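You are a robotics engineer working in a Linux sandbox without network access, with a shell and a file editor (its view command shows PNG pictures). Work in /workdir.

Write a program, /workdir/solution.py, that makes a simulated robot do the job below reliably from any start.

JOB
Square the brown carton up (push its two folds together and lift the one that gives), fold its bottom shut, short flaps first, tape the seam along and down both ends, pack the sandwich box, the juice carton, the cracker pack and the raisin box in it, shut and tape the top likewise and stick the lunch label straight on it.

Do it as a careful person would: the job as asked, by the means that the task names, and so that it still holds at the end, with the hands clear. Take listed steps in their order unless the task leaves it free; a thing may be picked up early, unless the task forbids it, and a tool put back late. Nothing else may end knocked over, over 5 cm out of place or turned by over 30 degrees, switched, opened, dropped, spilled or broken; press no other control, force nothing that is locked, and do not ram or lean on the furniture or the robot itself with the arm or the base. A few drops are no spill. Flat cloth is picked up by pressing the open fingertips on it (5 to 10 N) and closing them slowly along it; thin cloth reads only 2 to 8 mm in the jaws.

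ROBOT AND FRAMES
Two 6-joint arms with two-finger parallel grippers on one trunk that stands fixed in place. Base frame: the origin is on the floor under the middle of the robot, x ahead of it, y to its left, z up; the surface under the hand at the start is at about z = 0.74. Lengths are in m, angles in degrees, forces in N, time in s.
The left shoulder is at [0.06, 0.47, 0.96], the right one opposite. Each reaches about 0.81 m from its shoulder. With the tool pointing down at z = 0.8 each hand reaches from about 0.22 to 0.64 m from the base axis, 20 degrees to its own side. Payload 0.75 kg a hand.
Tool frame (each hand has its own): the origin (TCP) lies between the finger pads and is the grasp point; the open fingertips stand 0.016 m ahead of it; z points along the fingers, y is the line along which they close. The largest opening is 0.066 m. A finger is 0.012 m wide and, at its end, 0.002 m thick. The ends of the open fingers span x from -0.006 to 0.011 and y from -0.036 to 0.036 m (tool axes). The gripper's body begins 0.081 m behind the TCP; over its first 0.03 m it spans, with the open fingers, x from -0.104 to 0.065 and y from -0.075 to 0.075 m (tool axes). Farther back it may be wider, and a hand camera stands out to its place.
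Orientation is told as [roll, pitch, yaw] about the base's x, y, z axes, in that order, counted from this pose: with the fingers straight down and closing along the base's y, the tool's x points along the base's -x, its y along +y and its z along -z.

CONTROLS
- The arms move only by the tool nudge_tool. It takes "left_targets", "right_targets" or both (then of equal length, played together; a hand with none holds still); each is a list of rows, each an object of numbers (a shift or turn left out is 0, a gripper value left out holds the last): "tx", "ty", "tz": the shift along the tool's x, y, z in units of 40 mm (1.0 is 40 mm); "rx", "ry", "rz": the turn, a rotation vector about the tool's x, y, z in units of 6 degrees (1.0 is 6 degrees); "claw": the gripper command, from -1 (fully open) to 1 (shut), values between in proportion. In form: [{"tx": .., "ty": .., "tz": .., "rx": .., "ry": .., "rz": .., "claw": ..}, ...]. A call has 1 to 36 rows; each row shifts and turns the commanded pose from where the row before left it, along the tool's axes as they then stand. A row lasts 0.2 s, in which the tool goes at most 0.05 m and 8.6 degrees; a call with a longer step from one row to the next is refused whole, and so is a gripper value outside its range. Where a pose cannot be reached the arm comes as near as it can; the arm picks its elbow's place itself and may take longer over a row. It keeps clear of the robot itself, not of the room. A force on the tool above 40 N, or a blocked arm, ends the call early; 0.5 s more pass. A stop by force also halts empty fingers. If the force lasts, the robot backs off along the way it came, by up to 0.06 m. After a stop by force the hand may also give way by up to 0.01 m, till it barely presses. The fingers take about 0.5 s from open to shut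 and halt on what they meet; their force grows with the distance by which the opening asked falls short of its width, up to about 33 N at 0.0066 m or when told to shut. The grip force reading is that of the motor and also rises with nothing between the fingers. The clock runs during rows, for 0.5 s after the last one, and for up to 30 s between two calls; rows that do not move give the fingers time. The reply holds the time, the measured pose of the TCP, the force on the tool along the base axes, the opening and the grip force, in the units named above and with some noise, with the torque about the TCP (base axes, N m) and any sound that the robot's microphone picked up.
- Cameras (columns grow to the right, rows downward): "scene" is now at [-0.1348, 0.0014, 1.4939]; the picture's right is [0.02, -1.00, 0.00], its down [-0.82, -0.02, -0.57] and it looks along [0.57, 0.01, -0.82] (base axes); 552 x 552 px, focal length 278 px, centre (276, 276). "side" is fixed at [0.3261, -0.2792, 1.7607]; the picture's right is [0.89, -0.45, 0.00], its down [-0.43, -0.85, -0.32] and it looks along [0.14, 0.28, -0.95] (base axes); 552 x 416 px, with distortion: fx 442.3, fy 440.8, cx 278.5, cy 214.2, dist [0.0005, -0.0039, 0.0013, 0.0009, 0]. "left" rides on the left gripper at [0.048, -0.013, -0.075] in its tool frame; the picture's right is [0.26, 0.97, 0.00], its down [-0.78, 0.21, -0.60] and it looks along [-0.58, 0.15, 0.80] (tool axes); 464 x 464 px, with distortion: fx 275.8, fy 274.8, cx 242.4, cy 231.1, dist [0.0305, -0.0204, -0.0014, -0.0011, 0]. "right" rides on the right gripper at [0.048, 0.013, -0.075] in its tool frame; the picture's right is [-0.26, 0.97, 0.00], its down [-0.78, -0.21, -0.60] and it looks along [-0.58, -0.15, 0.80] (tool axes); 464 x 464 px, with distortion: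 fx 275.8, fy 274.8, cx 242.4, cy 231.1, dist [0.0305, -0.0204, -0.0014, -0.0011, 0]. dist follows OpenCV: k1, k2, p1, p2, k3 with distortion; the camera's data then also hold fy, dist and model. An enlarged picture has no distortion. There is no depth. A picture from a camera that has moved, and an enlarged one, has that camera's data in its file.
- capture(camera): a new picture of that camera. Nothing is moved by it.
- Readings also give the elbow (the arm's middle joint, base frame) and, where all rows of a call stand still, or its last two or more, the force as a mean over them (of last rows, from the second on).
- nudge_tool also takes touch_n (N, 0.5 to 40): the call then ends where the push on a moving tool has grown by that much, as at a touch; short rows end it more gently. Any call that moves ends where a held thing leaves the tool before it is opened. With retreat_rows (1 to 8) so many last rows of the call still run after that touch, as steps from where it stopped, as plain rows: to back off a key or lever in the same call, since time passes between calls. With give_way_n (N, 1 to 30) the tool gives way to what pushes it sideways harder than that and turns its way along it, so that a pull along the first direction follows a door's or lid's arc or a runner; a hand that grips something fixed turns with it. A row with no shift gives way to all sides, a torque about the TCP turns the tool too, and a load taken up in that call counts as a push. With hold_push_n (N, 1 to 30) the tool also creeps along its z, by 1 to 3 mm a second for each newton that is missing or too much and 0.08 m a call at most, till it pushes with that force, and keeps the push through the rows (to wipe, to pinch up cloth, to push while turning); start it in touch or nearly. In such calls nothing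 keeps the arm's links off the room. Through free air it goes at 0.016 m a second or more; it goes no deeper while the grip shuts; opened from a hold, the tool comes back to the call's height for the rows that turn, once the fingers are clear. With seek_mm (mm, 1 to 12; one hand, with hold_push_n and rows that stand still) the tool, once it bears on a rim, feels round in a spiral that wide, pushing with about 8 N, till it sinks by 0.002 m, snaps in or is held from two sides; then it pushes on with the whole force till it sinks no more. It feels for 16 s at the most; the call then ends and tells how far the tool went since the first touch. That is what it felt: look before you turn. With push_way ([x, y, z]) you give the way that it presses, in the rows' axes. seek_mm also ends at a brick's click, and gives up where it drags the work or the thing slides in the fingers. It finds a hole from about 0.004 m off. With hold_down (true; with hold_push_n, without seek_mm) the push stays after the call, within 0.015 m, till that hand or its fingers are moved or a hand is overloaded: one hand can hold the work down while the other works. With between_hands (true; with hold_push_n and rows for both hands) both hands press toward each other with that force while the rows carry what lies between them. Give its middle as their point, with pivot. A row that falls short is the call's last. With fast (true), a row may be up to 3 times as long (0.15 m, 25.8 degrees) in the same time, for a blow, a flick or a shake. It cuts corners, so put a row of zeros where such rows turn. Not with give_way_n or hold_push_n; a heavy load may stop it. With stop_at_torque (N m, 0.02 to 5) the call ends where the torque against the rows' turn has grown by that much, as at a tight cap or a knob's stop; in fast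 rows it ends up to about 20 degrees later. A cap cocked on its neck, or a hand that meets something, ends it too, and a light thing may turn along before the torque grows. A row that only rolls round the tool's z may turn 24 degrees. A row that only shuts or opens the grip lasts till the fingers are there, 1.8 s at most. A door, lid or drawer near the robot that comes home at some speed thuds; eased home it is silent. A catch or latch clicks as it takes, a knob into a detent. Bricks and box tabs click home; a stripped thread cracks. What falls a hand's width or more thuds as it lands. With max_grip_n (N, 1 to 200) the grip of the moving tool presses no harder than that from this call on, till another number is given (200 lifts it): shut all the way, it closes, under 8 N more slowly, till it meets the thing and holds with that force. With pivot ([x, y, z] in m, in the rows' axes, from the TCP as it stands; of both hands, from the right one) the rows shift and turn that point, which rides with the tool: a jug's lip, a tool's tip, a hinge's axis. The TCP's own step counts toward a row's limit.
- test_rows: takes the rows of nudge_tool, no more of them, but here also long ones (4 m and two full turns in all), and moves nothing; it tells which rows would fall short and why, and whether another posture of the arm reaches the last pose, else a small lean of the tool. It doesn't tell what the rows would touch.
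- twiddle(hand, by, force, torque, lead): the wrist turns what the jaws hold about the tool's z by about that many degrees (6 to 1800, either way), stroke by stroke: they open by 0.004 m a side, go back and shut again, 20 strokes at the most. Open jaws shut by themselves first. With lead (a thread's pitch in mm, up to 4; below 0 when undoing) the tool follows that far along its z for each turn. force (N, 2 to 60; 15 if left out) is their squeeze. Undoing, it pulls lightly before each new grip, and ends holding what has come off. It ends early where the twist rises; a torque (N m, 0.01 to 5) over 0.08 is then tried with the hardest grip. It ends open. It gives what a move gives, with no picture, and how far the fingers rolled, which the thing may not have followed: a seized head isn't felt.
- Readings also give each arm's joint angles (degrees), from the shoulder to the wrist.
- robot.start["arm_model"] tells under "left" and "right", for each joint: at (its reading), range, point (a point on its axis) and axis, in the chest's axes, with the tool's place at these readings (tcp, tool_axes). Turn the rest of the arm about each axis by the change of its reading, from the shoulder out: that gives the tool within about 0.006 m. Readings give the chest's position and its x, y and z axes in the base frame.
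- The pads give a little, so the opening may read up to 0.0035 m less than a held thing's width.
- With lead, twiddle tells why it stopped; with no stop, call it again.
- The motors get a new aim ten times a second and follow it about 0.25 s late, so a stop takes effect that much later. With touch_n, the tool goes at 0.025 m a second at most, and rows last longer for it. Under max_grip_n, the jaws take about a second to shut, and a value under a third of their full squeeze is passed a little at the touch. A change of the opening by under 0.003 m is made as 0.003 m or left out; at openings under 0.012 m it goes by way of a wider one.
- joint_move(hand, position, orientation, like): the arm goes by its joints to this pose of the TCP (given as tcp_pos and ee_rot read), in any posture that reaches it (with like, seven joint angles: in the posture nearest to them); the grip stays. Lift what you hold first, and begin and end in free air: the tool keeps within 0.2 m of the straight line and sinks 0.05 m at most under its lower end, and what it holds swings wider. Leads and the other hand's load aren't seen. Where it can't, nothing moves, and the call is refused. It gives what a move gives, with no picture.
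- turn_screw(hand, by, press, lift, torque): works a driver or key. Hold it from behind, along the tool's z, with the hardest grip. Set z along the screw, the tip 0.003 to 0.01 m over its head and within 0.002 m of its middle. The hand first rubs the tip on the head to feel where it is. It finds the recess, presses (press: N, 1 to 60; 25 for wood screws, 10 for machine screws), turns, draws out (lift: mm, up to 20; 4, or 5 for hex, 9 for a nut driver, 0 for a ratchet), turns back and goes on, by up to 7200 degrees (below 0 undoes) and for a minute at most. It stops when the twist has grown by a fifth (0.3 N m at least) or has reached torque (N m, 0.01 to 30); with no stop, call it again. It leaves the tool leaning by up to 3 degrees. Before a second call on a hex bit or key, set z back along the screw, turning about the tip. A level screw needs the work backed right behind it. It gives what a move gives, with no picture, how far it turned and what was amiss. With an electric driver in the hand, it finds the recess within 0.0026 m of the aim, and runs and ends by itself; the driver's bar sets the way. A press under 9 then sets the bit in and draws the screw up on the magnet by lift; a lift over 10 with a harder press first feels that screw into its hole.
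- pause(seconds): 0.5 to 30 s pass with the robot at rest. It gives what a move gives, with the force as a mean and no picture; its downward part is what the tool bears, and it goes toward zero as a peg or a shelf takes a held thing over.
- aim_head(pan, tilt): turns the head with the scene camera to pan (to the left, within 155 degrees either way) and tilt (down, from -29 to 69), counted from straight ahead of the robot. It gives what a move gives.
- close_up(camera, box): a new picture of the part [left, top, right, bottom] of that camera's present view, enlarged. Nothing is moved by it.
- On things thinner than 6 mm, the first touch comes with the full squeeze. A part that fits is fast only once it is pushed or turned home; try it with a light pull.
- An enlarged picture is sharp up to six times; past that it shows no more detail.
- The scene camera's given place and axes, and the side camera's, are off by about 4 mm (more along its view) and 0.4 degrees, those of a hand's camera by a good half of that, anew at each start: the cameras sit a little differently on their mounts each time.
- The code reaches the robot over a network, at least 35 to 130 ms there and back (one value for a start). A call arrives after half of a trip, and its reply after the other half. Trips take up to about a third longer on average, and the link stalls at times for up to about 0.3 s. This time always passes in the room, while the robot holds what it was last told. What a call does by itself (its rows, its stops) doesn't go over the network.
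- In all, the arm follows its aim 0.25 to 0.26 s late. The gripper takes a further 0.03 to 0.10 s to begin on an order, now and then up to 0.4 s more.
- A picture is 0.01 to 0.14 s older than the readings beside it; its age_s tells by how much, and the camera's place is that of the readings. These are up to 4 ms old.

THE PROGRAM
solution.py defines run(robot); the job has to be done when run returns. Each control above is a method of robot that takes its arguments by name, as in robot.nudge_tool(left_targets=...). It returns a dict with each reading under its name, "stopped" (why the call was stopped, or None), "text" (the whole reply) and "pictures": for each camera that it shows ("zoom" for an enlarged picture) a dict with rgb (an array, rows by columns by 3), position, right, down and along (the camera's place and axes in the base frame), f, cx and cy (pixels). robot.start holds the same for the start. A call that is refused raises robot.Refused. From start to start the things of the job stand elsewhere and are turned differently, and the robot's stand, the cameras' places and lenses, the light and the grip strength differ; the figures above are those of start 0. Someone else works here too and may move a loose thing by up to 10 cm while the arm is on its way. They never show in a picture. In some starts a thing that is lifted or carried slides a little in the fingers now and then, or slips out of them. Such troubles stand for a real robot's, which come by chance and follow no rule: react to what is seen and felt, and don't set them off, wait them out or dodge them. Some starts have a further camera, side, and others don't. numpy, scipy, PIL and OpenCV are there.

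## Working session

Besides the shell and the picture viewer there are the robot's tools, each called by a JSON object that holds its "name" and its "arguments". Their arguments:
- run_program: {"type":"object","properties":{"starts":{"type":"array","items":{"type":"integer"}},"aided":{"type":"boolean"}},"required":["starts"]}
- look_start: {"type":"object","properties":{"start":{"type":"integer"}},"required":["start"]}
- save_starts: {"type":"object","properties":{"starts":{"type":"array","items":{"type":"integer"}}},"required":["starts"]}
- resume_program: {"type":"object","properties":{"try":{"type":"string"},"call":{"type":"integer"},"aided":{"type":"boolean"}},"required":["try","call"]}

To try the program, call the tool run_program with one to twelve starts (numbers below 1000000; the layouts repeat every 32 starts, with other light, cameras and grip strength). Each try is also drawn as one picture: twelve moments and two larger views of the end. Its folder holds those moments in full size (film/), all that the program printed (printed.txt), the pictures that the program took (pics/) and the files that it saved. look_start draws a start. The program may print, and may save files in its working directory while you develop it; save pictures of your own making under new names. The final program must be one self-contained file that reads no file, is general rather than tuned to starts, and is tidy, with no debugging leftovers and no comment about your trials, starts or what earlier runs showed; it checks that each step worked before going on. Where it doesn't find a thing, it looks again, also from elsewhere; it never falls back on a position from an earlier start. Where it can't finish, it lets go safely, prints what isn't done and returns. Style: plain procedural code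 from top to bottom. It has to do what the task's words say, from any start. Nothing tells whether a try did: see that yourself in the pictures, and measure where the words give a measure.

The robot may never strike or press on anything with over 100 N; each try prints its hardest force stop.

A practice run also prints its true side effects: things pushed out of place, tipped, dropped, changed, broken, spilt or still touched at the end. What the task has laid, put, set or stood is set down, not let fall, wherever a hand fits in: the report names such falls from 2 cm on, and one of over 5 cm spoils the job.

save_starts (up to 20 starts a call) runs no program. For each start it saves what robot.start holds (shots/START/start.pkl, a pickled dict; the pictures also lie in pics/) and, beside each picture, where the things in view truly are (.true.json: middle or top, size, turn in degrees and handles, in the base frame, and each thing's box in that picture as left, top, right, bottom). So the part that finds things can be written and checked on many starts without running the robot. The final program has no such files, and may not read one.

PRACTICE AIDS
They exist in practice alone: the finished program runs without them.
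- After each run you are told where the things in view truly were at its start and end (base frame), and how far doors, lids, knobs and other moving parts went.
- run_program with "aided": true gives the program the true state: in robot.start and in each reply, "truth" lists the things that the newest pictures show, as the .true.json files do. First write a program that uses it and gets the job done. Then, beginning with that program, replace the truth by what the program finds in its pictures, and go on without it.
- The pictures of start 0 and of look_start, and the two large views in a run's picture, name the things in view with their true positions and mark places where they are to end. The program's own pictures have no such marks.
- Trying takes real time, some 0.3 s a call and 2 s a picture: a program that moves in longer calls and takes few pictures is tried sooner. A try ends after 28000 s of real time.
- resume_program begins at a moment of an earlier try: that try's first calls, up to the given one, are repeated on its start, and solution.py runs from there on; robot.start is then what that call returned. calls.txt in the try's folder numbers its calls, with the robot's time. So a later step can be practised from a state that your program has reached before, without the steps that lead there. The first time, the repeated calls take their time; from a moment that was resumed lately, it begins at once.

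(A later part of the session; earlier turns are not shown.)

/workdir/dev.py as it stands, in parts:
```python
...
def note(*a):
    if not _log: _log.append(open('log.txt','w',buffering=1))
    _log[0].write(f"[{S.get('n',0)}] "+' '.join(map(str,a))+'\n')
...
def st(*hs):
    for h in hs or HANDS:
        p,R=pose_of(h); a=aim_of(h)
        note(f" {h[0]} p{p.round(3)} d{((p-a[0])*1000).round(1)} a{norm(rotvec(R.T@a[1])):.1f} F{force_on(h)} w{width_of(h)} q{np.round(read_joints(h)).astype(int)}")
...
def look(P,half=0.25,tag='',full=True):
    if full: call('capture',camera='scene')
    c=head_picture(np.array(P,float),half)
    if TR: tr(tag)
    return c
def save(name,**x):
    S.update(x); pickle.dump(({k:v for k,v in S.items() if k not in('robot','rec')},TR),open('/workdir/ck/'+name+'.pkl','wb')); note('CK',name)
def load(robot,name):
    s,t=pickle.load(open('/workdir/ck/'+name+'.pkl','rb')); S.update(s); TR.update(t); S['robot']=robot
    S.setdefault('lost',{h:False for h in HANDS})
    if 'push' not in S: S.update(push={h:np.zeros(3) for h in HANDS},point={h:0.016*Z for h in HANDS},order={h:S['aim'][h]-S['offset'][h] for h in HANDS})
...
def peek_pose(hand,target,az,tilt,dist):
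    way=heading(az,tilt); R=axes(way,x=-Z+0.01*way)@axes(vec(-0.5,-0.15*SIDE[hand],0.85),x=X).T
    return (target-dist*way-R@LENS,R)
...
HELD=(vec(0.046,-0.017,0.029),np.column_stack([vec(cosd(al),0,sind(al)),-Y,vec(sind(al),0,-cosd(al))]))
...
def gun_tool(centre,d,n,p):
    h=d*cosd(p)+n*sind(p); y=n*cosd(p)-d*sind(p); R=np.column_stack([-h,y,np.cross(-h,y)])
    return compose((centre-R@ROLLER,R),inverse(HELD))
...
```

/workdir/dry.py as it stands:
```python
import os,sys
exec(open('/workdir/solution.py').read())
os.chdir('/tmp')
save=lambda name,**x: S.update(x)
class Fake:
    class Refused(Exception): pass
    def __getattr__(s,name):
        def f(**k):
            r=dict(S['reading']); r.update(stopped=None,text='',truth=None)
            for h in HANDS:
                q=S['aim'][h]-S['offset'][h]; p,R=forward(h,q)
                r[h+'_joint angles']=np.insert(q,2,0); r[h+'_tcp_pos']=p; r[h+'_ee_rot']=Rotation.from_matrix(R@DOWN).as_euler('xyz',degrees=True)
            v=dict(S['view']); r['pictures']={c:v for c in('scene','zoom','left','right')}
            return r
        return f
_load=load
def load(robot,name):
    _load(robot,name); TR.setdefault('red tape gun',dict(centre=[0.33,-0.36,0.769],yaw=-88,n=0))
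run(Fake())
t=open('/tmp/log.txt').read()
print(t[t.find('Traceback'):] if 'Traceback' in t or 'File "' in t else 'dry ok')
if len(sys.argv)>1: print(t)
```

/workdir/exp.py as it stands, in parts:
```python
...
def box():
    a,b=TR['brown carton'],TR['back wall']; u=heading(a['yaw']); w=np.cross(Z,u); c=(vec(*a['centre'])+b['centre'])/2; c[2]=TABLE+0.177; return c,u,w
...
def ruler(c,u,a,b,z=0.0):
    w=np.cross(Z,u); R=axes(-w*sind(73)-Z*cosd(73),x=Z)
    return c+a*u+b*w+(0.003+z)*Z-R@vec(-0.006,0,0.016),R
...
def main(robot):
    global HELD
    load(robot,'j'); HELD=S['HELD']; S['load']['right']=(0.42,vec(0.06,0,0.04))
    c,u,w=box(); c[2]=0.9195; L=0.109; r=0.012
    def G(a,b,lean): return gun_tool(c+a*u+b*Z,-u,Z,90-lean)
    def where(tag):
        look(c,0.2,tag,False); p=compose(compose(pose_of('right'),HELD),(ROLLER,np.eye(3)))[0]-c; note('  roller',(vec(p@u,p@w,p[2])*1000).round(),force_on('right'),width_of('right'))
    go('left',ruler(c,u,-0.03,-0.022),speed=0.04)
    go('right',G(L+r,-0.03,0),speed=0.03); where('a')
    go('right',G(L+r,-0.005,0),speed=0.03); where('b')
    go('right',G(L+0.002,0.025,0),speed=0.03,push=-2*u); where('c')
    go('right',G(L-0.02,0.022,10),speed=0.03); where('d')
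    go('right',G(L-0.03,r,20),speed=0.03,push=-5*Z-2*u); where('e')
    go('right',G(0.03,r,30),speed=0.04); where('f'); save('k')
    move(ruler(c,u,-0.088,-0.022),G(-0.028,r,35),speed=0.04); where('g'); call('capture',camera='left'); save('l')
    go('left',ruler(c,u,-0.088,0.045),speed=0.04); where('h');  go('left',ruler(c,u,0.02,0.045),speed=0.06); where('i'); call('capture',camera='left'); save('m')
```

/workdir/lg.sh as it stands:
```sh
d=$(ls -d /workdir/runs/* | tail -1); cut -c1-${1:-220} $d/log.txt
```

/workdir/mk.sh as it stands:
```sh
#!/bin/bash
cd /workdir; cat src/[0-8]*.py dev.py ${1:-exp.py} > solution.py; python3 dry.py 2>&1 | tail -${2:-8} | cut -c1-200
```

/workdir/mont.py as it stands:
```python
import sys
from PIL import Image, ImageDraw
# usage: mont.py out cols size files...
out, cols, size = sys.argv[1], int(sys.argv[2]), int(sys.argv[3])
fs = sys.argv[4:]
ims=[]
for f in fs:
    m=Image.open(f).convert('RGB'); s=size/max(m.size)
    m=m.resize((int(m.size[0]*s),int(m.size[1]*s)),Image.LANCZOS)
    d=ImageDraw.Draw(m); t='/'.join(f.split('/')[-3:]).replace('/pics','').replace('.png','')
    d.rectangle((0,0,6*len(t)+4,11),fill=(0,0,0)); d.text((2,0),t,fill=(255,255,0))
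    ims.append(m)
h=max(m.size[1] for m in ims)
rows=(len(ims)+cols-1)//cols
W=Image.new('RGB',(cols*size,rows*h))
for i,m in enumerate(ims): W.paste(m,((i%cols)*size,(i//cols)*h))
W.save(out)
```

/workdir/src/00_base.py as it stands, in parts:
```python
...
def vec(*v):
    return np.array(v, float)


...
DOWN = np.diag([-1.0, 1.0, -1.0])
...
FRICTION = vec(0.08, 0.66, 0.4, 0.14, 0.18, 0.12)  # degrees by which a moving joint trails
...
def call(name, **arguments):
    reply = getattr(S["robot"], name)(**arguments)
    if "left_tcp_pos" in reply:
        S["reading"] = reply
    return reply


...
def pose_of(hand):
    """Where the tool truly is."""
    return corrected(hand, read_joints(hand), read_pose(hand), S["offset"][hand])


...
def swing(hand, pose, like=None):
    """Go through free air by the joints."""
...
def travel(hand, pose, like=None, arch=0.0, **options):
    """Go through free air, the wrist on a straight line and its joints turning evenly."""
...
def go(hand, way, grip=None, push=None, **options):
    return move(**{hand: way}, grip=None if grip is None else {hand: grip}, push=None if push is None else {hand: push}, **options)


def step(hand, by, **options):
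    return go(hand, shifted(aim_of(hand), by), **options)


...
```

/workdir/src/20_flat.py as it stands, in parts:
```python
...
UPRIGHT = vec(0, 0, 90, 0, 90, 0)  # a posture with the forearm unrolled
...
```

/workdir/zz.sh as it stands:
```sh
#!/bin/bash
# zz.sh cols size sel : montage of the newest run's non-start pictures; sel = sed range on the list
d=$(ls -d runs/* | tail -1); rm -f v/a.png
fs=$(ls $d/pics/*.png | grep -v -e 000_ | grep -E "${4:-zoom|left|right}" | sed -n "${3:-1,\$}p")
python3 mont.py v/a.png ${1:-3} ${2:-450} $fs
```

View /workdir/v/a.png

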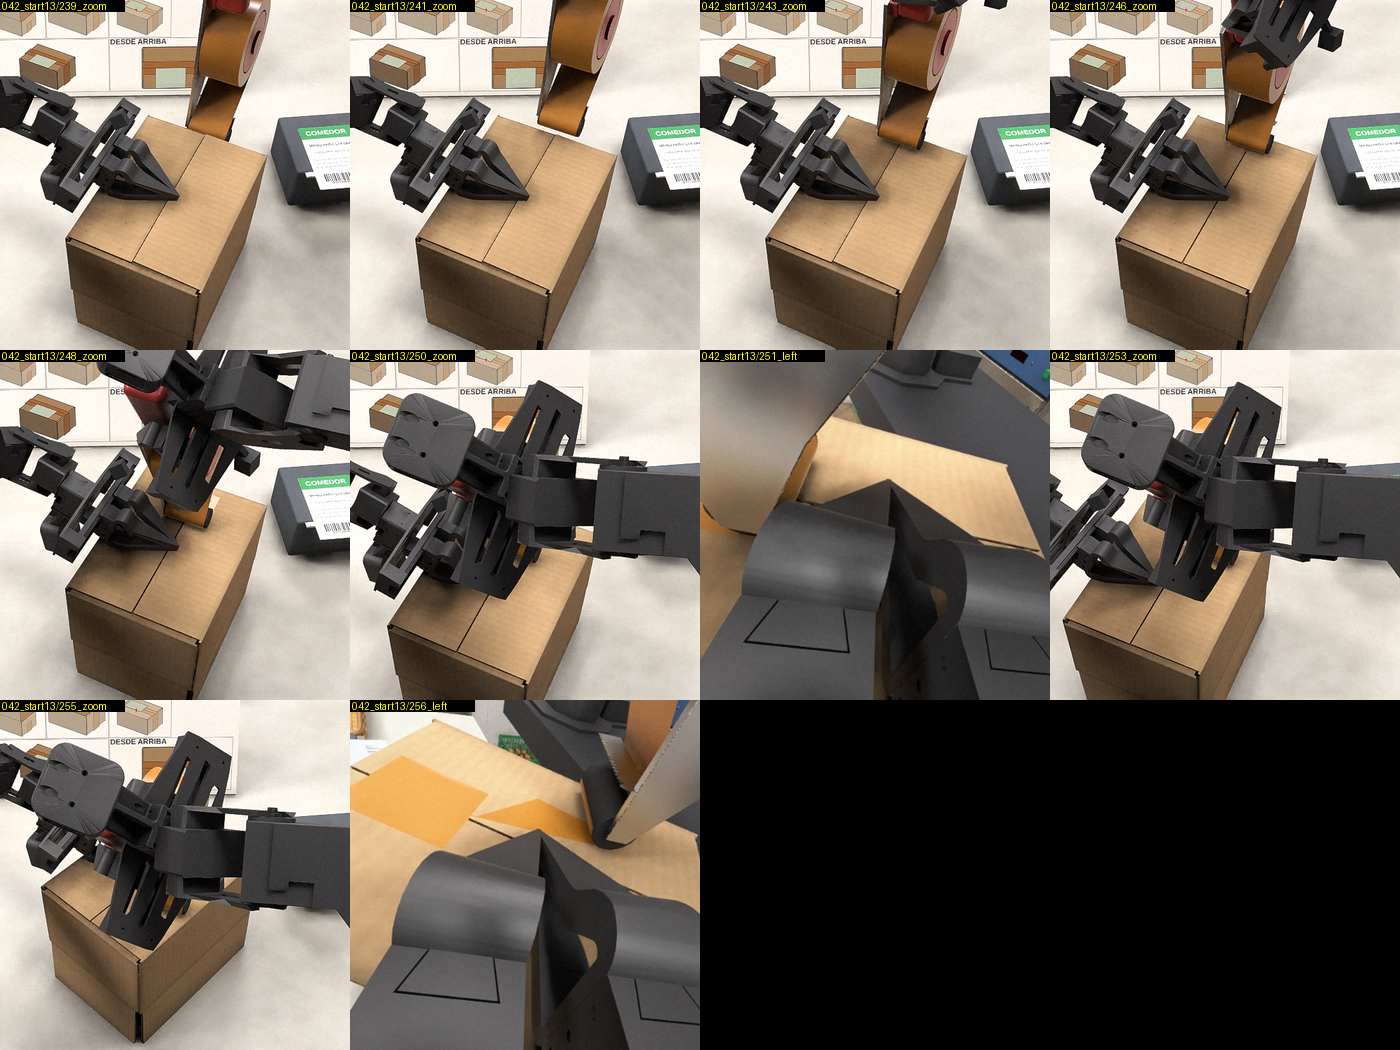

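```bash
cd /workdir
python3 - <<'E'
s=open('/workdir/exp.py').read()
i=s.index("    go('left',ruler(c,u,-0.03")
s=s[:i].replace('c[2]=0.9195','c[2]=0.924')+'''    go('right',G(L+r,-0.02,0),speed=0.04); where('a')
    go('right',G(L+r,r+0.003,0),speed=0.03); where('b')
    go('right',G(L-0.008,r,8),speed=0.02,push=-8*Z-1*u,least=4); where('c')
    go('right',G(0.05,r,25),speed=0.04); where('d')
    c,u,w=box(); c[2]=0.924; top=c-0.007*Z
    go('left',ruler(top,u,0,-0.022,0.006),push=0*Z,least=2); go('left',ruler(top,u,0.02,0.045,0.03)); where('e'); call('capture',camera='left')
    go('left',ruler(top,u,0.02,0.045),speed=0.05);go('left',ruler(top,u,0.02,0.045),push=-15*Z,least=3); save('k')
    go('right',[G(0,r,40),G(-L+0.01,r,48)],speed=0.05); where('f'); call('capture',camera='left'); save('l')
    go('right',G(-L-r,r-0.003,50),speed=0.03,push=-4*Z); where('g')
    go('right',G(-L-r,-0.012,52),speed=0.02,push=5*u,least=4); where('h')
    go('right',G(-L-r,-0.05,52),speed=0.04); where('i'); save('m')
    for lean in (44,36,28,20):
        go('right',G(-L-r,-0.05,lean),speed=0.05,spin=12); where(lean)
    go('right',G(-L-r-0.03,-0.05,25),push=0*u,speed=0.04); where('off')
    go('right',G(-L-r-0.03,0.04,25),speed=0.05); where('up')
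    travel('right',gun_tool(vec(0.36,-0.3,0.88),-u,Z,80)); go('left',ruler(top,u,0.02,0.045,0.03),push=0*Z); step('left',0.05*Z+0.05*w); where('free'); call('capture',camera='left')
    travel('left',(vec(0.3,0.3,1.05),DOWN),UPRIGHT); look(c,0.16,'end')
    swing('left',peek_pose('left',c+L*u,-115,65,0.25)); call('capture',camera='left')
'''
open('/workdir/exp.py','w').write(s)
E
./mk.sh
```

```text
Traceback (most recent call last):
  File "<string>", line 740, in run
  File "<string>", line 823, in main
  File "<string>", line 270, in swing
  File "<string>", line 170, in nearest_posture
Trouble: the left hand cannot reach [0.513 0.027 0.997]
```

```bash
cd /workdir && sed -i '$d' exp.py && ./mk.sh
```

```text
dry ok
```

{"name": "resume_program", "arguments": {"try": "041_start13", "call": 188, "aided": true}}

```text
start 13: the program ran to its end; ended at 453 s after 43 calls; force stops 0; side effects: lunch tape gun is still touched; picture: runs/043_start13/film.png
truly, at the start (base frame, m): brown carton middle [0.434, 0.088, 0.742], turned -79.0 degrees; sandwich box middle [0.519, 0.501, 0.764], turned 3.0 degrees; brown carton inside top [0.391, 0.079, 0.818], turned -79.0 degrees; juice carton middle [0.524, 0.423, 0.763], turned 3.0 degrees; cracker pack middle [0.527, 0.35, 0.758], turned 3.0 degrees; raisin box middle [0.531, 0.28, 0.755], turned 3.0 degrees; lunch label middle [0.506, -0.289, 0.815], turned -84.0 degrees; brown carton back bottom flap middle [0.375, -0.076, 0.751], turned to 0.0 degrees (shut 90.0, open 0.0); brown carton back wall middle [0.462, -0.06, 0.751], turned to 178.0 degrees (shut 90.0, open 0.0); brown carton front bottom flap middle [0.347, 0.071, 0.742], turned to 0.0 degrees (shut 90.0, open 0.0); brown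 carton left bottom flap middle [0.345, 0.102, 0.748], turned to 0.0 degrees (shut 90.0, open 0.0); brown carton left wall middle [0.429, 0.117, 0.748], turned to 2.0 degrees (shut 90.0, open 0.0); brown carton back top flap middle [0.549, -0.043, 0.751], turned to 0.0 degrees (shut 90.0, open 0.0); brown carton front top flap middle [0.522, 0.104, 0.742], turned to 0.0 degrees (shut 90.0, open 0.0); brown carton left top flap middle [0.512, 0.133, 0.748], turned to 0.0 degrees (shut 90.0, open 0.0); lunch tray middle [0.525, 0.393, 0.745], turned 3.0 degrees
truly, at the end (base frame, m): brown carton middle [0.327, -0.127, 0.866], turned -27.0 degrees; sandwich box middle [0.519, 0.501, 0.764], turned 3.0 degrees; brown carton inside top [0.362, -0.059, 0.911], turned -27.0 degrees; juice carton middle [0.524, 0.423, 0.763], turned 3.0 degrees; cracker pack middle [0.527, 0.35, 0.758], turned 3.0 degrees; raisin box middle [0.531, 0.28, 0.755], turned 3.0 degrees; lunch label middle [0.506, -0.289, 0.815], turned -84.0 degrees; red tape gun middle [0.375, -0.306, 1.018], turned -29.0 degrees; brown carton front bottom flap middle [0.345, -0.093, 0.917], turned to 90.2 degrees (shut 90.0, open 0.0); brown carton right bottom flap middle [0.424, -0.09, 0.913], turned to 89.9 degrees (shut 90.0, open 0.0); brown carton right wall middle [0.458, -0.107, 0.866], turned to 89.6 degrees (shut 90.0, open 0.0); brown carton back bottom flap middle [0.381, -0.025, 0.917], turned to 90.2 degrees (shut 90.0, open 0.0); brown carton left bottom flap middle [0.301, -0.028, 0.913], turned to 89.9 degrees (shut 90.0, open 0.0); brown carton front top flap middle [0.328, -0.126, 0.778], turned to 1.5 degrees (shut 90.0, open 0.0); label feeder middle [0.532, -0.287, 0.777], turned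 -84.0 degrees; brown carton left wall middle [0.267, -0.01, 0.866], turned to 89.6 degrees (shut 90.0, open 0.0)
truly, parts that move: brown carton back bottom flap turns from 90 (shut) to 0 (open) degrees: 0 at the start, 0 to 90.3 on the way, 90.2 at the end; brown carton back wall turns from 90 (shut) to 0 (open) degrees: 178 at the start, 88.2 to 178 on the way, 90.4 at the end; brown carton front bottom flap turns from 90 (shut) to 0 (open) degrees: 0 at the start, 0 to 90.2 on the way, 90.2 at the end; brown carton left bottom flap turns from 90 (shut) to 0 (open) degrees: 0 at the start, 0 to 90 on the way, 89.9 at the end; brown carton left wall turns from 90 (shut) to 0 (open) degrees: 2 at the start, 2 to 91.8 on the way, 89.6 at the end; brown carton back top flap turns from 90 (shut) to 0 (open) degrees: 0 at the start, -0.2 to 0.8 on the way, 0.3 at the end; brown carton front top flap turns from 90 (shut) to 0 (open) degrees: 0 at the start, 0 to 2.7 on the way, 1.5 at the end; brown carton left top flap turns from 90 (shut) to 0 (open) degrees: 0 at the start, 0 to 0 on the way, 0 at the end
```

```bash
cd /workdir && ./lg.sh 120 | grep -v q0 | sed 's/lbf.*//' && ./zz.sh 5 280 '3,$' 'zoom|left'
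```

```text
[189] heard: rip
[190] a c[0.333, -0.13, 0.866] y-27.0 t90 bbf=90 fbf=87 ftf=3 
[190]   roller [115.   0. -25.] [  3.5  -2.1 -10. ] 0.0224
[191] heard: rip
[192] b c[0.328, -0.127, 0.866] y-27.0 t90 bbf=90 fbf=87 
[192]   roller [87.  7. 17.] [-11.6  -7.9 -10.8] 0.0215
[193] heard: rip
[194] c c[0.328, -0.127, 0.866] y-27.0 t90 bbf=90 fbf=90 
[194]   roller [90.  4. 12.] [9.9 7.2 9.2] 0.0215
[195] heard: rip
[196] d c[0.328, -0.127, 0.866] y-27.0 t90 bbf=90 fbf=90 
[196]   roller [50.  2. 15.] [5.1 8.3 7.6] 0.0215
[199] e c[0.327, -0.128, 0.866] y-27.0 t90 bbf=90 fbf=90 
[199]   roller [52.  1. 14.] [4.8 6.1 6.5] 0.0215
[202] CK k
[203] heard: rip, rip, rip
[204] f c[0.327, -0.128, 0.866] y-27.0 t90 bbf=90 fbf=90 
[204]   roller [-101.   -1.    9.] [  2.1 -10.6   0.3] 0.0218
[205] CK l
[207] g c[0.327, -0.128, 0.866] y-27.0 t90 bbf=90 fbf=90 
[207]   roller [-127.   -2.   -3.] [  1.8 -12.2  -7.1] 0.0215
[209] h c[0.327, -0.128, 0.866] y-27.0 t90 bbf=90 fbf=90 
[209]   roller [-110.    2.   -7.] [-2.1  3.6  0.9] 0.0218
[211] i c[0.327, -0.128, 0.866] y-27.0 t90 bbf=90 fbf=90 
[211]   roller [-110.    1.  -46.] [-3.4  2.6  1. ] 0.0218
[211] CK m
[213] 44 c[0.327, -0.128, 0.866] y-27.0 t90 bbf=90 fbf=90 
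[213]   roller [-107.    1.  -51.] [-3.3 15.6 -5.3] 0.0218
[215] 36 c[0.327, -0.128, 0.866] y-27.0 t90 bbf=90 fbf=90 
[215]   roller [-108.    2.  -47.] [-2.8 15.4 -2.6] 0.0218
[217] 28 c[0.327, -0.128, 0.866] y-27.0 t90 bbf=90 fbf=90 
[217]   roller [-112.    3.  -45.] [-3.8 14.9 -1.5] 0.0218
[219] 20 c[0.327, -0.128, 0.866] y-27.0 t90 bbf=90 fbf=90 
[219]   roller [-115.    5.  -44.] [-2.6 13.9  1.9] 0.0218
[221] off c[0.327, -0.128, 0.866] y-27.0 t90 bbf=90 fbf=90 
[221]   roller [-153.    0.  -50.] [  0.2 -10.6  -6.4] 0.0218
[223] up c[0.327, -0.128, 0.866] y-27.0 t90 bbf=90 fbf=90 
[223]   roller [-152.    0.   37.] [  0.4 -11.1 -10.9] 0.0218
[224] heard: snap
[227] free c[0.327, -0.127, 0.866] y-27.0 t90 bbf=90 fbf=90 
[227]   roller [ 107. -218.  -44.] [-0.9  0.7 -1.2] 0.0218
[231] end c[0.327, -0.127, 0.866] y-27.0 t90 bbf=90 fbf=90 ftf=2 
```

View /workdir/v/a.png

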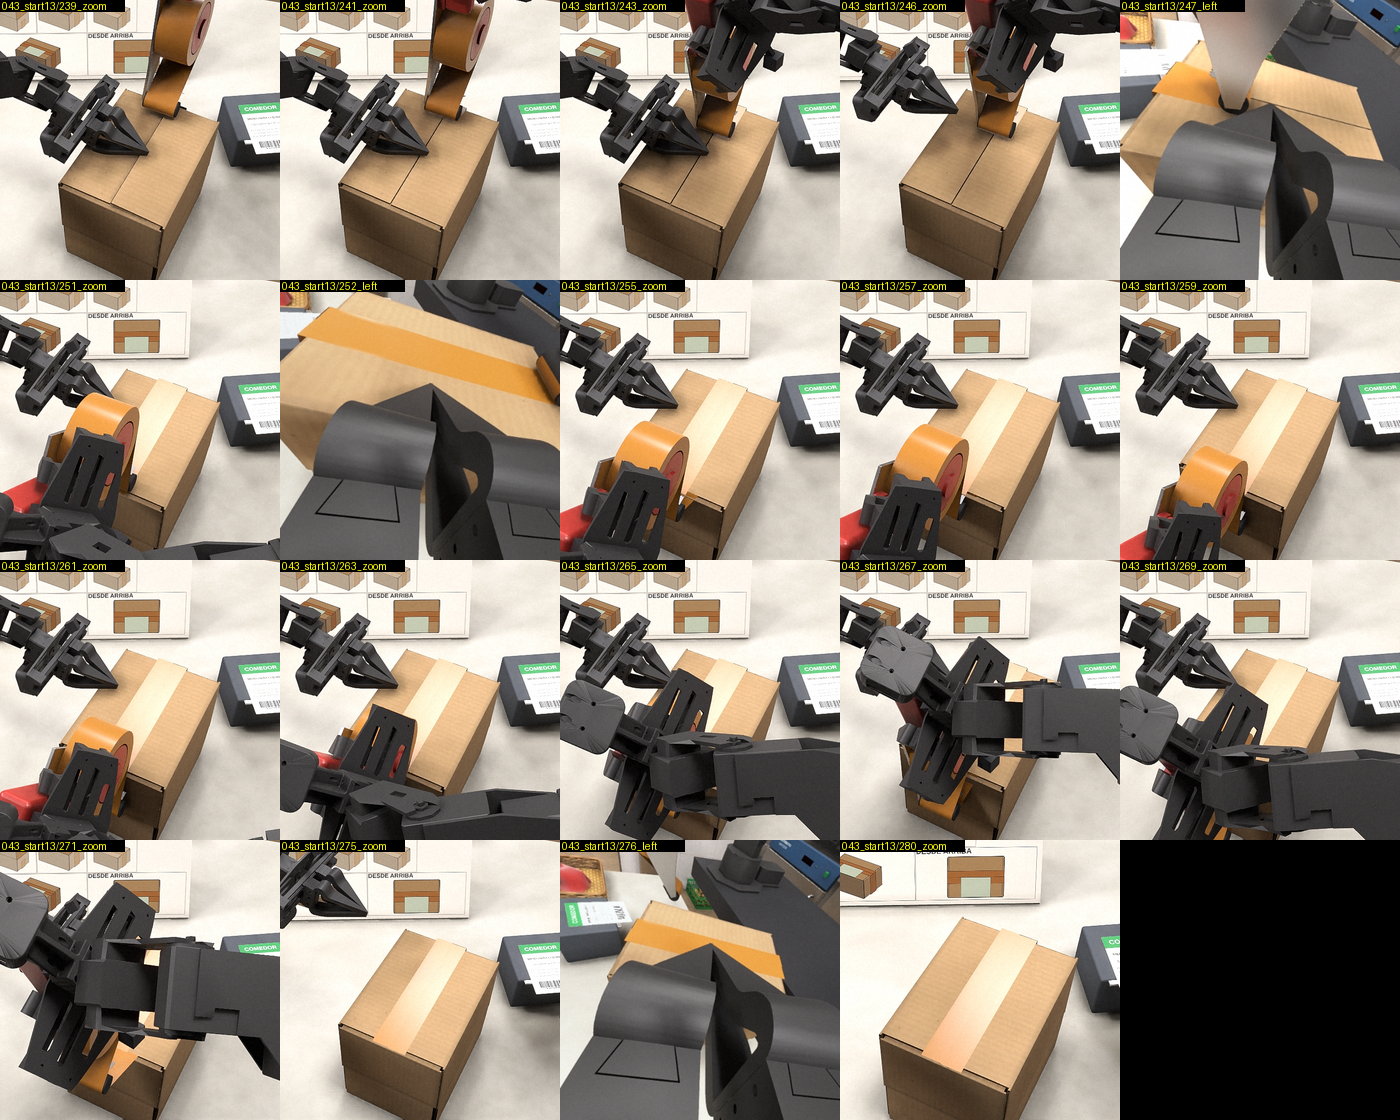

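```bash
cd /workdir
cp exp.py exp_tape.py
python3 - <<'E'
s=open('/workdir/exp.py').read()
i=s.index("    go('right',G(L+r,-0.02")
s=s[:i].replace("load(robot,'j')","load(robot,'m')").replace("look(c,0.2,tag,False); p=","p=").replace("note('  roller'","note(tag,'roller'")+'''    def gun(tag):
        look(c,0.25,tag,False); g=TR['red tape gun']; note(g['centre'],g['tilt'],g['yaw'],g['foot_top_z'],g['handles'],pose_of('right')[0])
    for lean,f in ((52,11),(62,6),(70,6)):
        go('right',G(-L-r-0.008,-0.015,lean),speed=0.05,push=0*u)
        go('right',G(-L-r,-0.015,lean),speed=0.02,push=f*u,least=4); where('h')
        go('right',G(-L-r,-0.05,lean),speed=0.03); where(lean); gun(lean); st('right')
    save('n')
    for lean in (50,36,24,12):
        go('right',G(-L-r,-0.05,lean),speed=0.05,spin=20); where(lean)
    go('right',G(-L-r-0.003,-0.075,12),speed=0.04); where('pull')
    go('right',G(-L-r-0.03,-0.075,15),push=0*u,speed=0.04); where('off')
    go('right',G(-L-r-0.03,0.04,25),speed=0.05); where('up')
    travel('right',gun_tool(vec(0.36,-0.3,0.88),-u,Z,80)); look(c,0.16,'end')
'''
open('/workdir/exp.py','w').write(s)
E
./mk.sh
```

```text
dry ok
```

{"name": "resume_program", "arguments": {"try": "043_start13", "call": 211, "aided": true}}

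```text
start 13: the program ran to its end; ended at 463 s after 22 calls; force stops 0; side effects: lunch carton back bottom is still touched; lunch tape gun is still touched; picture: runs/044_start13/film.png
truly, at the start (base frame, m): brown carton middle [0.434, 0.088, 0.742], turned -79.0 degrees; sandwich box middle [0.519, 0.501, 0.764], turned 3.0 degrees; brown carton inside top [0.391, 0.079, 0.818], turned -79.0 degrees; juice carton middle [0.524, 0.423, 0.763], turned 3.0 degrees; cracker pack middle [0.527, 0.35, 0.758], turned 3.0 degrees; raisin box middle [0.531, 0.28, 0.755], turned 3.0 degrees; lunch label middle [0.506, -0.289, 0.815], turned -84.0 degrees; brown carton back bottom flap middle [0.375, -0.076, 0.751], turned to 0.0 degrees (shut 90.0, open 0.0); brown carton back wall middle [0.462, -0.06, 0.751], turned to 178.0 degrees (shut 90.0, open 0.0); brown carton front bottom flap middle [0.347, 0.071, 0.742], turned to 0.0 degrees (shut 90.0, open 0.0); brown carton left bottom flap middle [0.345, 0.102, 0.748], turned to 0.0 degrees (shut 90.0, open 0.0); brown carton left wall middle [0.429, 0.117, 0.748], turned to 2.0 degrees (shut 90.0, open 0.0); brown carton back top flap middle [0.549, -0.043, 0.751], turned to 0.0 degrees (shut 90.0, open 0.0); brown carton front top flap middle [0.522, 0.104, 0.742], turned to 0.0 degrees (shut 90.0, open 0.0); brown carton left top flap middle [0.512, 0.133, 0.748], turned to 0.0 degrees (shut 90.0, open 0.0); lunch tray middle [0.525, 0.393, 0.745], turned 3.0 degrees
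truly, at the end (base frame, m): brown carton middle [0.328, -0.129, 0.866], turned -27.0 degrees; sandwich box middle [0.519, 0.501, 0.764], turned 3.0 degrees; brown carton inside top [0.363, -0.06, 0.911], turned -27.0 degrees; juice carton middle [0.524, 0.423, 0.763], turned 3.0 degrees; cracker pack middle [0.527, 0.35, 0.758], turned 3.0 degrees; raisin box middle [0.531, 0.28, 0.755], turned 3.0 degrees; lunch label middle [0.506, -0.289, 0.815], turned -84.0 degrees; brown carton back bottom flap middle [0.381, -0.026, 0.917], turned to 90.1 degrees (shut 90.0, open 0.0); brown carton back wall middle [0.398, 0.008, 0.866], turned to 90.4 degrees (shut 90.0, open 0.0); brown carton right bottom flap middle [0.425, -0.091, 0.913], turned to 89.8 degrees (shut 90.0, open 0.0); red tape gun middle [0.373, -0.304, 1.018], turned -28.0 degrees; brown carton front bottom flap middle [0.345, -0.094, 0.917], turned to 90.1 degrees (shut 90.0, open 0.0); brown carton left bottom flap middle [0.302, -0.029, 0.913], turned to 89.8 degrees (shut 90.0, open 0.0); brown carton right wall middle [0.459, -0.108, 0.866], turned to 89.6 degrees (shut 90.0, open 0.0); brown carton back top flap middle [0.398, 0.008, 0.778], turned to 0.1 degrees (shut 90.0, open 0.0); brown carton left wall middle [0.268, -0.012, 0.866], turned to 89.6 degrees (shut 90.0, open 0.0)
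truly, parts that move: brown carton back bottom flap turns from 90 (shut) to 0 (open) degrees: 0 at the start, 0 to 90.3 on the way, 90.1 at the end; brown carton back wall turns from 90 (shut) to 0 (open) degrees: 178 at the start, 88.2 to 178 on the way, 90.4 at the end; brown carton front bottom flap turns from 90 (shut) to 0 (open) degrees: 0 at the start, 0 to 90.2 on the way, 90.1 at the end; brown carton left bottom flap turns from 90 (shut) to 0 (open) degrees: 0 at the start, 0 to 90 on the way, 89.8 at the end; brown carton left wall turns from 90 (shut) to 0 (open) degrees: 2 at the start, 2 to 91.8 on the way, 89.6 at the end; brown carton back top flap turns from 90 (shut) to 0 (open) degrees: 0 at the start, 0 to 0.1 on the way, 0.1 at the end; brown carton front top flap turns from 90 (shut) to 0 (open) degrees: 0 at the start, 0 to 2.7 on the way, 2.7 at the end; brown carton left top flap turns from 90 (shut) to 0 (open) degrees: 0 at the start, 0 to 0 on the way, -0 at the end
```

```bash
cd /workdir && ./lg.sh 160 | grep -v q0 | sed 's/lbf.*//' && ./zz.sh 4 350 '1,$' 'zoom|left'
```

```text
[213] heard: rip
[213] h roller [-101.    2.  -10.] [-8.6 15.9 -4.2] 0.0224
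[214] heard: rip
[214] 52 roller [-101.    2.  -39.] [-7.4  4.3  1.8] 0.0224
[215] 52 c[0.328, -0.128, 0.866] y-27.0 t90 bbf=90 fbf=90 
[215] [0.192, 0.028, 0.99] 89 -29.0 [0.84, 1.14] [[0.121, 0.067, 1.04]] [0.1511 0.0662 1.0181]
[215]  r p[0.151 0.066 1.018] d[14.6 -1.9  4.4] a2.7 F[-7.4  4.3  1.8] w0.0224 q[ 99  26  82 -67  68  40]
[217] h roller [-106.   -1.  -16.] [-5.5 14.9 -6.5] 0.0224
[218] 62 roller [-107.    1.  -46.] [-3.7  1.9  1.1] 0.0224
[219] 62 c[0.328, -0.129, 0.866] y-27.0 t90 bbf=90 fbf=90 
[219] [0.174, 0.036, 0.969] 90 -29.0 [0.832, 1.106] [[0.098, 0.078, 1.006]] [0.1301 0.0764 0.9882]
[219]  r p[0.13  0.076 0.988] d[13.4 -1.7  0.7] a1.4 F[-3.7  1.9  1.1] w0.0224 q[103  34  78 -72  74  41]
[221] h roller [-110.    1.  -17.] [-6.4 18.  -6.5] 0.0224
[222] 70 roller [-110.    2.  -44.] [-3.4  1.9  0.1] 0.0224
[223] 70 c[0.328, -0.129, 0.866] y-27.0 t90 bbf=90 fbf=90 
[223] [0.161, 0.043, 0.956] 90 -28.0 [0.833, 1.079] [[0.081, 0.086, 0.981]] [0.115  0.0844 0.9672]
[223]  r p[0.115 0.084 0.967] d[10.9 -0.2  3.2] a1.2 F[-3.4  1.9  0.1] w0.0224 q[105  40  75 -77  79  40]
[223] CK n
[224] 50 roller [-101.    1.  -50.] [-3.5 15.8 -5.6] 0.0224
[225] 36 roller [-101.    2.  -44.] [-3.7 14.  -2.7] 0.0224
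[226] 24 roller [-107.    5.  -43.] [-2.7 14.5  0.5] 0.0224
[227] 12 roller [-112.    6.  -40.] [-2.6 11.4  3.9] 0.0224
[228] pull roller [-126.   17.  -49.] [-5.8  6.9 16.9] 0.0224
[229] off roller [-156.    1.  -73.] [ -1.8 -10.3  -4.5] 0.0221
[230] heard: snap
[230] up roller [-152.   -1.   38.] [ -1.  -12.   -9.3] 0.0221
[233] end c[0.328, -0.129, 0.866] y-27.0 t90 bbf=90 fbf=90 
```

View /workdir/v/a.png

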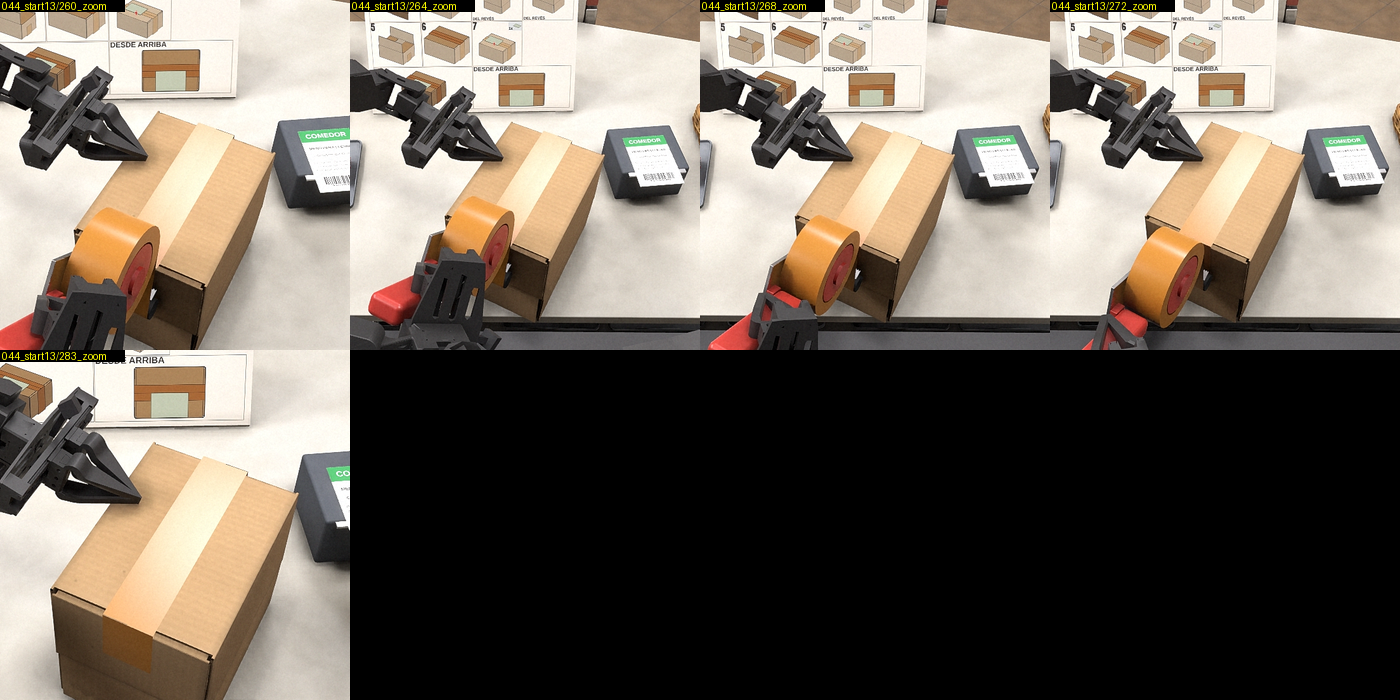

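```bash
cd /workdir
sed -n '/^def main/,$p' runs/036_start13/solution.py | cut -c1-260; cat lay.py | head -30
```

```text
def main(robot):
    load(robot,'e'); u=-Y; w=X; c=vec(0.366,-0.009,0); rim=TABLE+0.174
    def ori(t,fw=0.15): return axes(unit(-Z*cosd(t)+u*sind(t)+fw*X),x=-w)
    def F(h,phi,off=0.0055):
        s=-SIDE[h]; d=s*u*sind(phi)+Z*cosd(phi); n=-s*u*cosd(phi)+Z*sind(phi); t=np.interp(phi,(0,90,145),(35,27,18))
        return tip_at(vec(c[0]+0.006,c[1],rim)-s*u*0.105+0.06*d+off*n,ori(s*t,0.08))
    move(*[F(h,0,0.04) for h in HANDS],grip={h:0 for h in HANDS},least=4)
    move(*[[F(h,a) for a in range(0,51,10)] for h in HANDS],speed=0.07)
    for hold in (0,15,30,60):
        move(*[[F(h,a) for a in range(60,141,10)] for h in HANDS],speed=0.07); t=time.time()
        for k in range(hold//15): call('pause',seconds=15)
        if hold<20: st()
        look(c+0.9*Z,0.2,(hold,round(time.time()-t,1),S['reading']['clock']),False)
        move(*[[F(h,a,0.008) for a in range(130,49,-10)] for h in HANDS],speed=0.07); look(c+0.9*Z,0.2,'free',False)
    call('pause',seconds=20); look(c+0.9*Z,0.2,'later',False)
    move(*[[F(h,a,0.02) for a in (30,0)] for h in HANDS]); save('f')
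import json,glob,numpy as np,cv2
def things(s):
    out={}
    for f in glob.glob(f'shots/{s}/pics/*.true.json'):
        t=json.load(open(f))
        for x in (t['things'] if isinstance(t,dict) else t): out[x['name']]=x
    return out
if __name__=='__main__':
    W,H=400,200; im=np.full((H*4,W*4,3),255,np.uint8); sc=330
    for s in range(16):
        T=things(s); ox,oy=(s%4)*W,(s//4)*H
        def px(p): return (int(ox+W/2-p[1]*sc),int(oy+H-(p[0]-0.15)*sc))
        def rect(c,a,b,yaw,col):
            u=np.array([np.cos(np.radians(yaw)),np.sin(np.radians(yaw))]); w=np.array([-u[1],u[0]])
            cv2.polylines(im,[np.array([px(np.array(c[:2])+i*a/2*u+j*b/2*w) for i,j in((1,1),(1,-1),(-1,-1),(-1,1))])],True,col,1)
        for n,x in T.items():
            if 'size' in x and 'centre' in x and 'yaw' in x:
                if n=='brown carton':
                    u=np.array([np.cos(np.radians(x['yaw'])),np.sin(np.radians(x['yaw']))]); rect(np.array(x['centre'][:2])+0.075*u,0.36,0.255,x['yaw'],(0,100,200))
                else: rect(x['centre'],x['size'][0],x['size'][1],x['yaw'],(0,0,255) if 'gun' in n else (0,150,0) if 'label' in n else (120,120,120))
        for xx in(0.3,0.4,0.5,0.6): cv2.line(im,px((xx,0.01)),px((xx,-0.01)),(0,0,0))
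        for yy in(-0.2,-0.1,0,0.1,0.2): cv2.line(im,px((0.16,yy)),px((0.18,yy)),(0,0,0))
        cv2.putText(im,str(s),(ox+5,oy+20),0,0.6,(0,0,0)); cv2.rectangle(im,(ox,oy),(ox+W,oy+H),(200,200,200))
    cv2.imwrite('v/lay.png',im)
    print(sorted(set(n for s in range(16) for n in things(s) if 'brown' not in n)))
```

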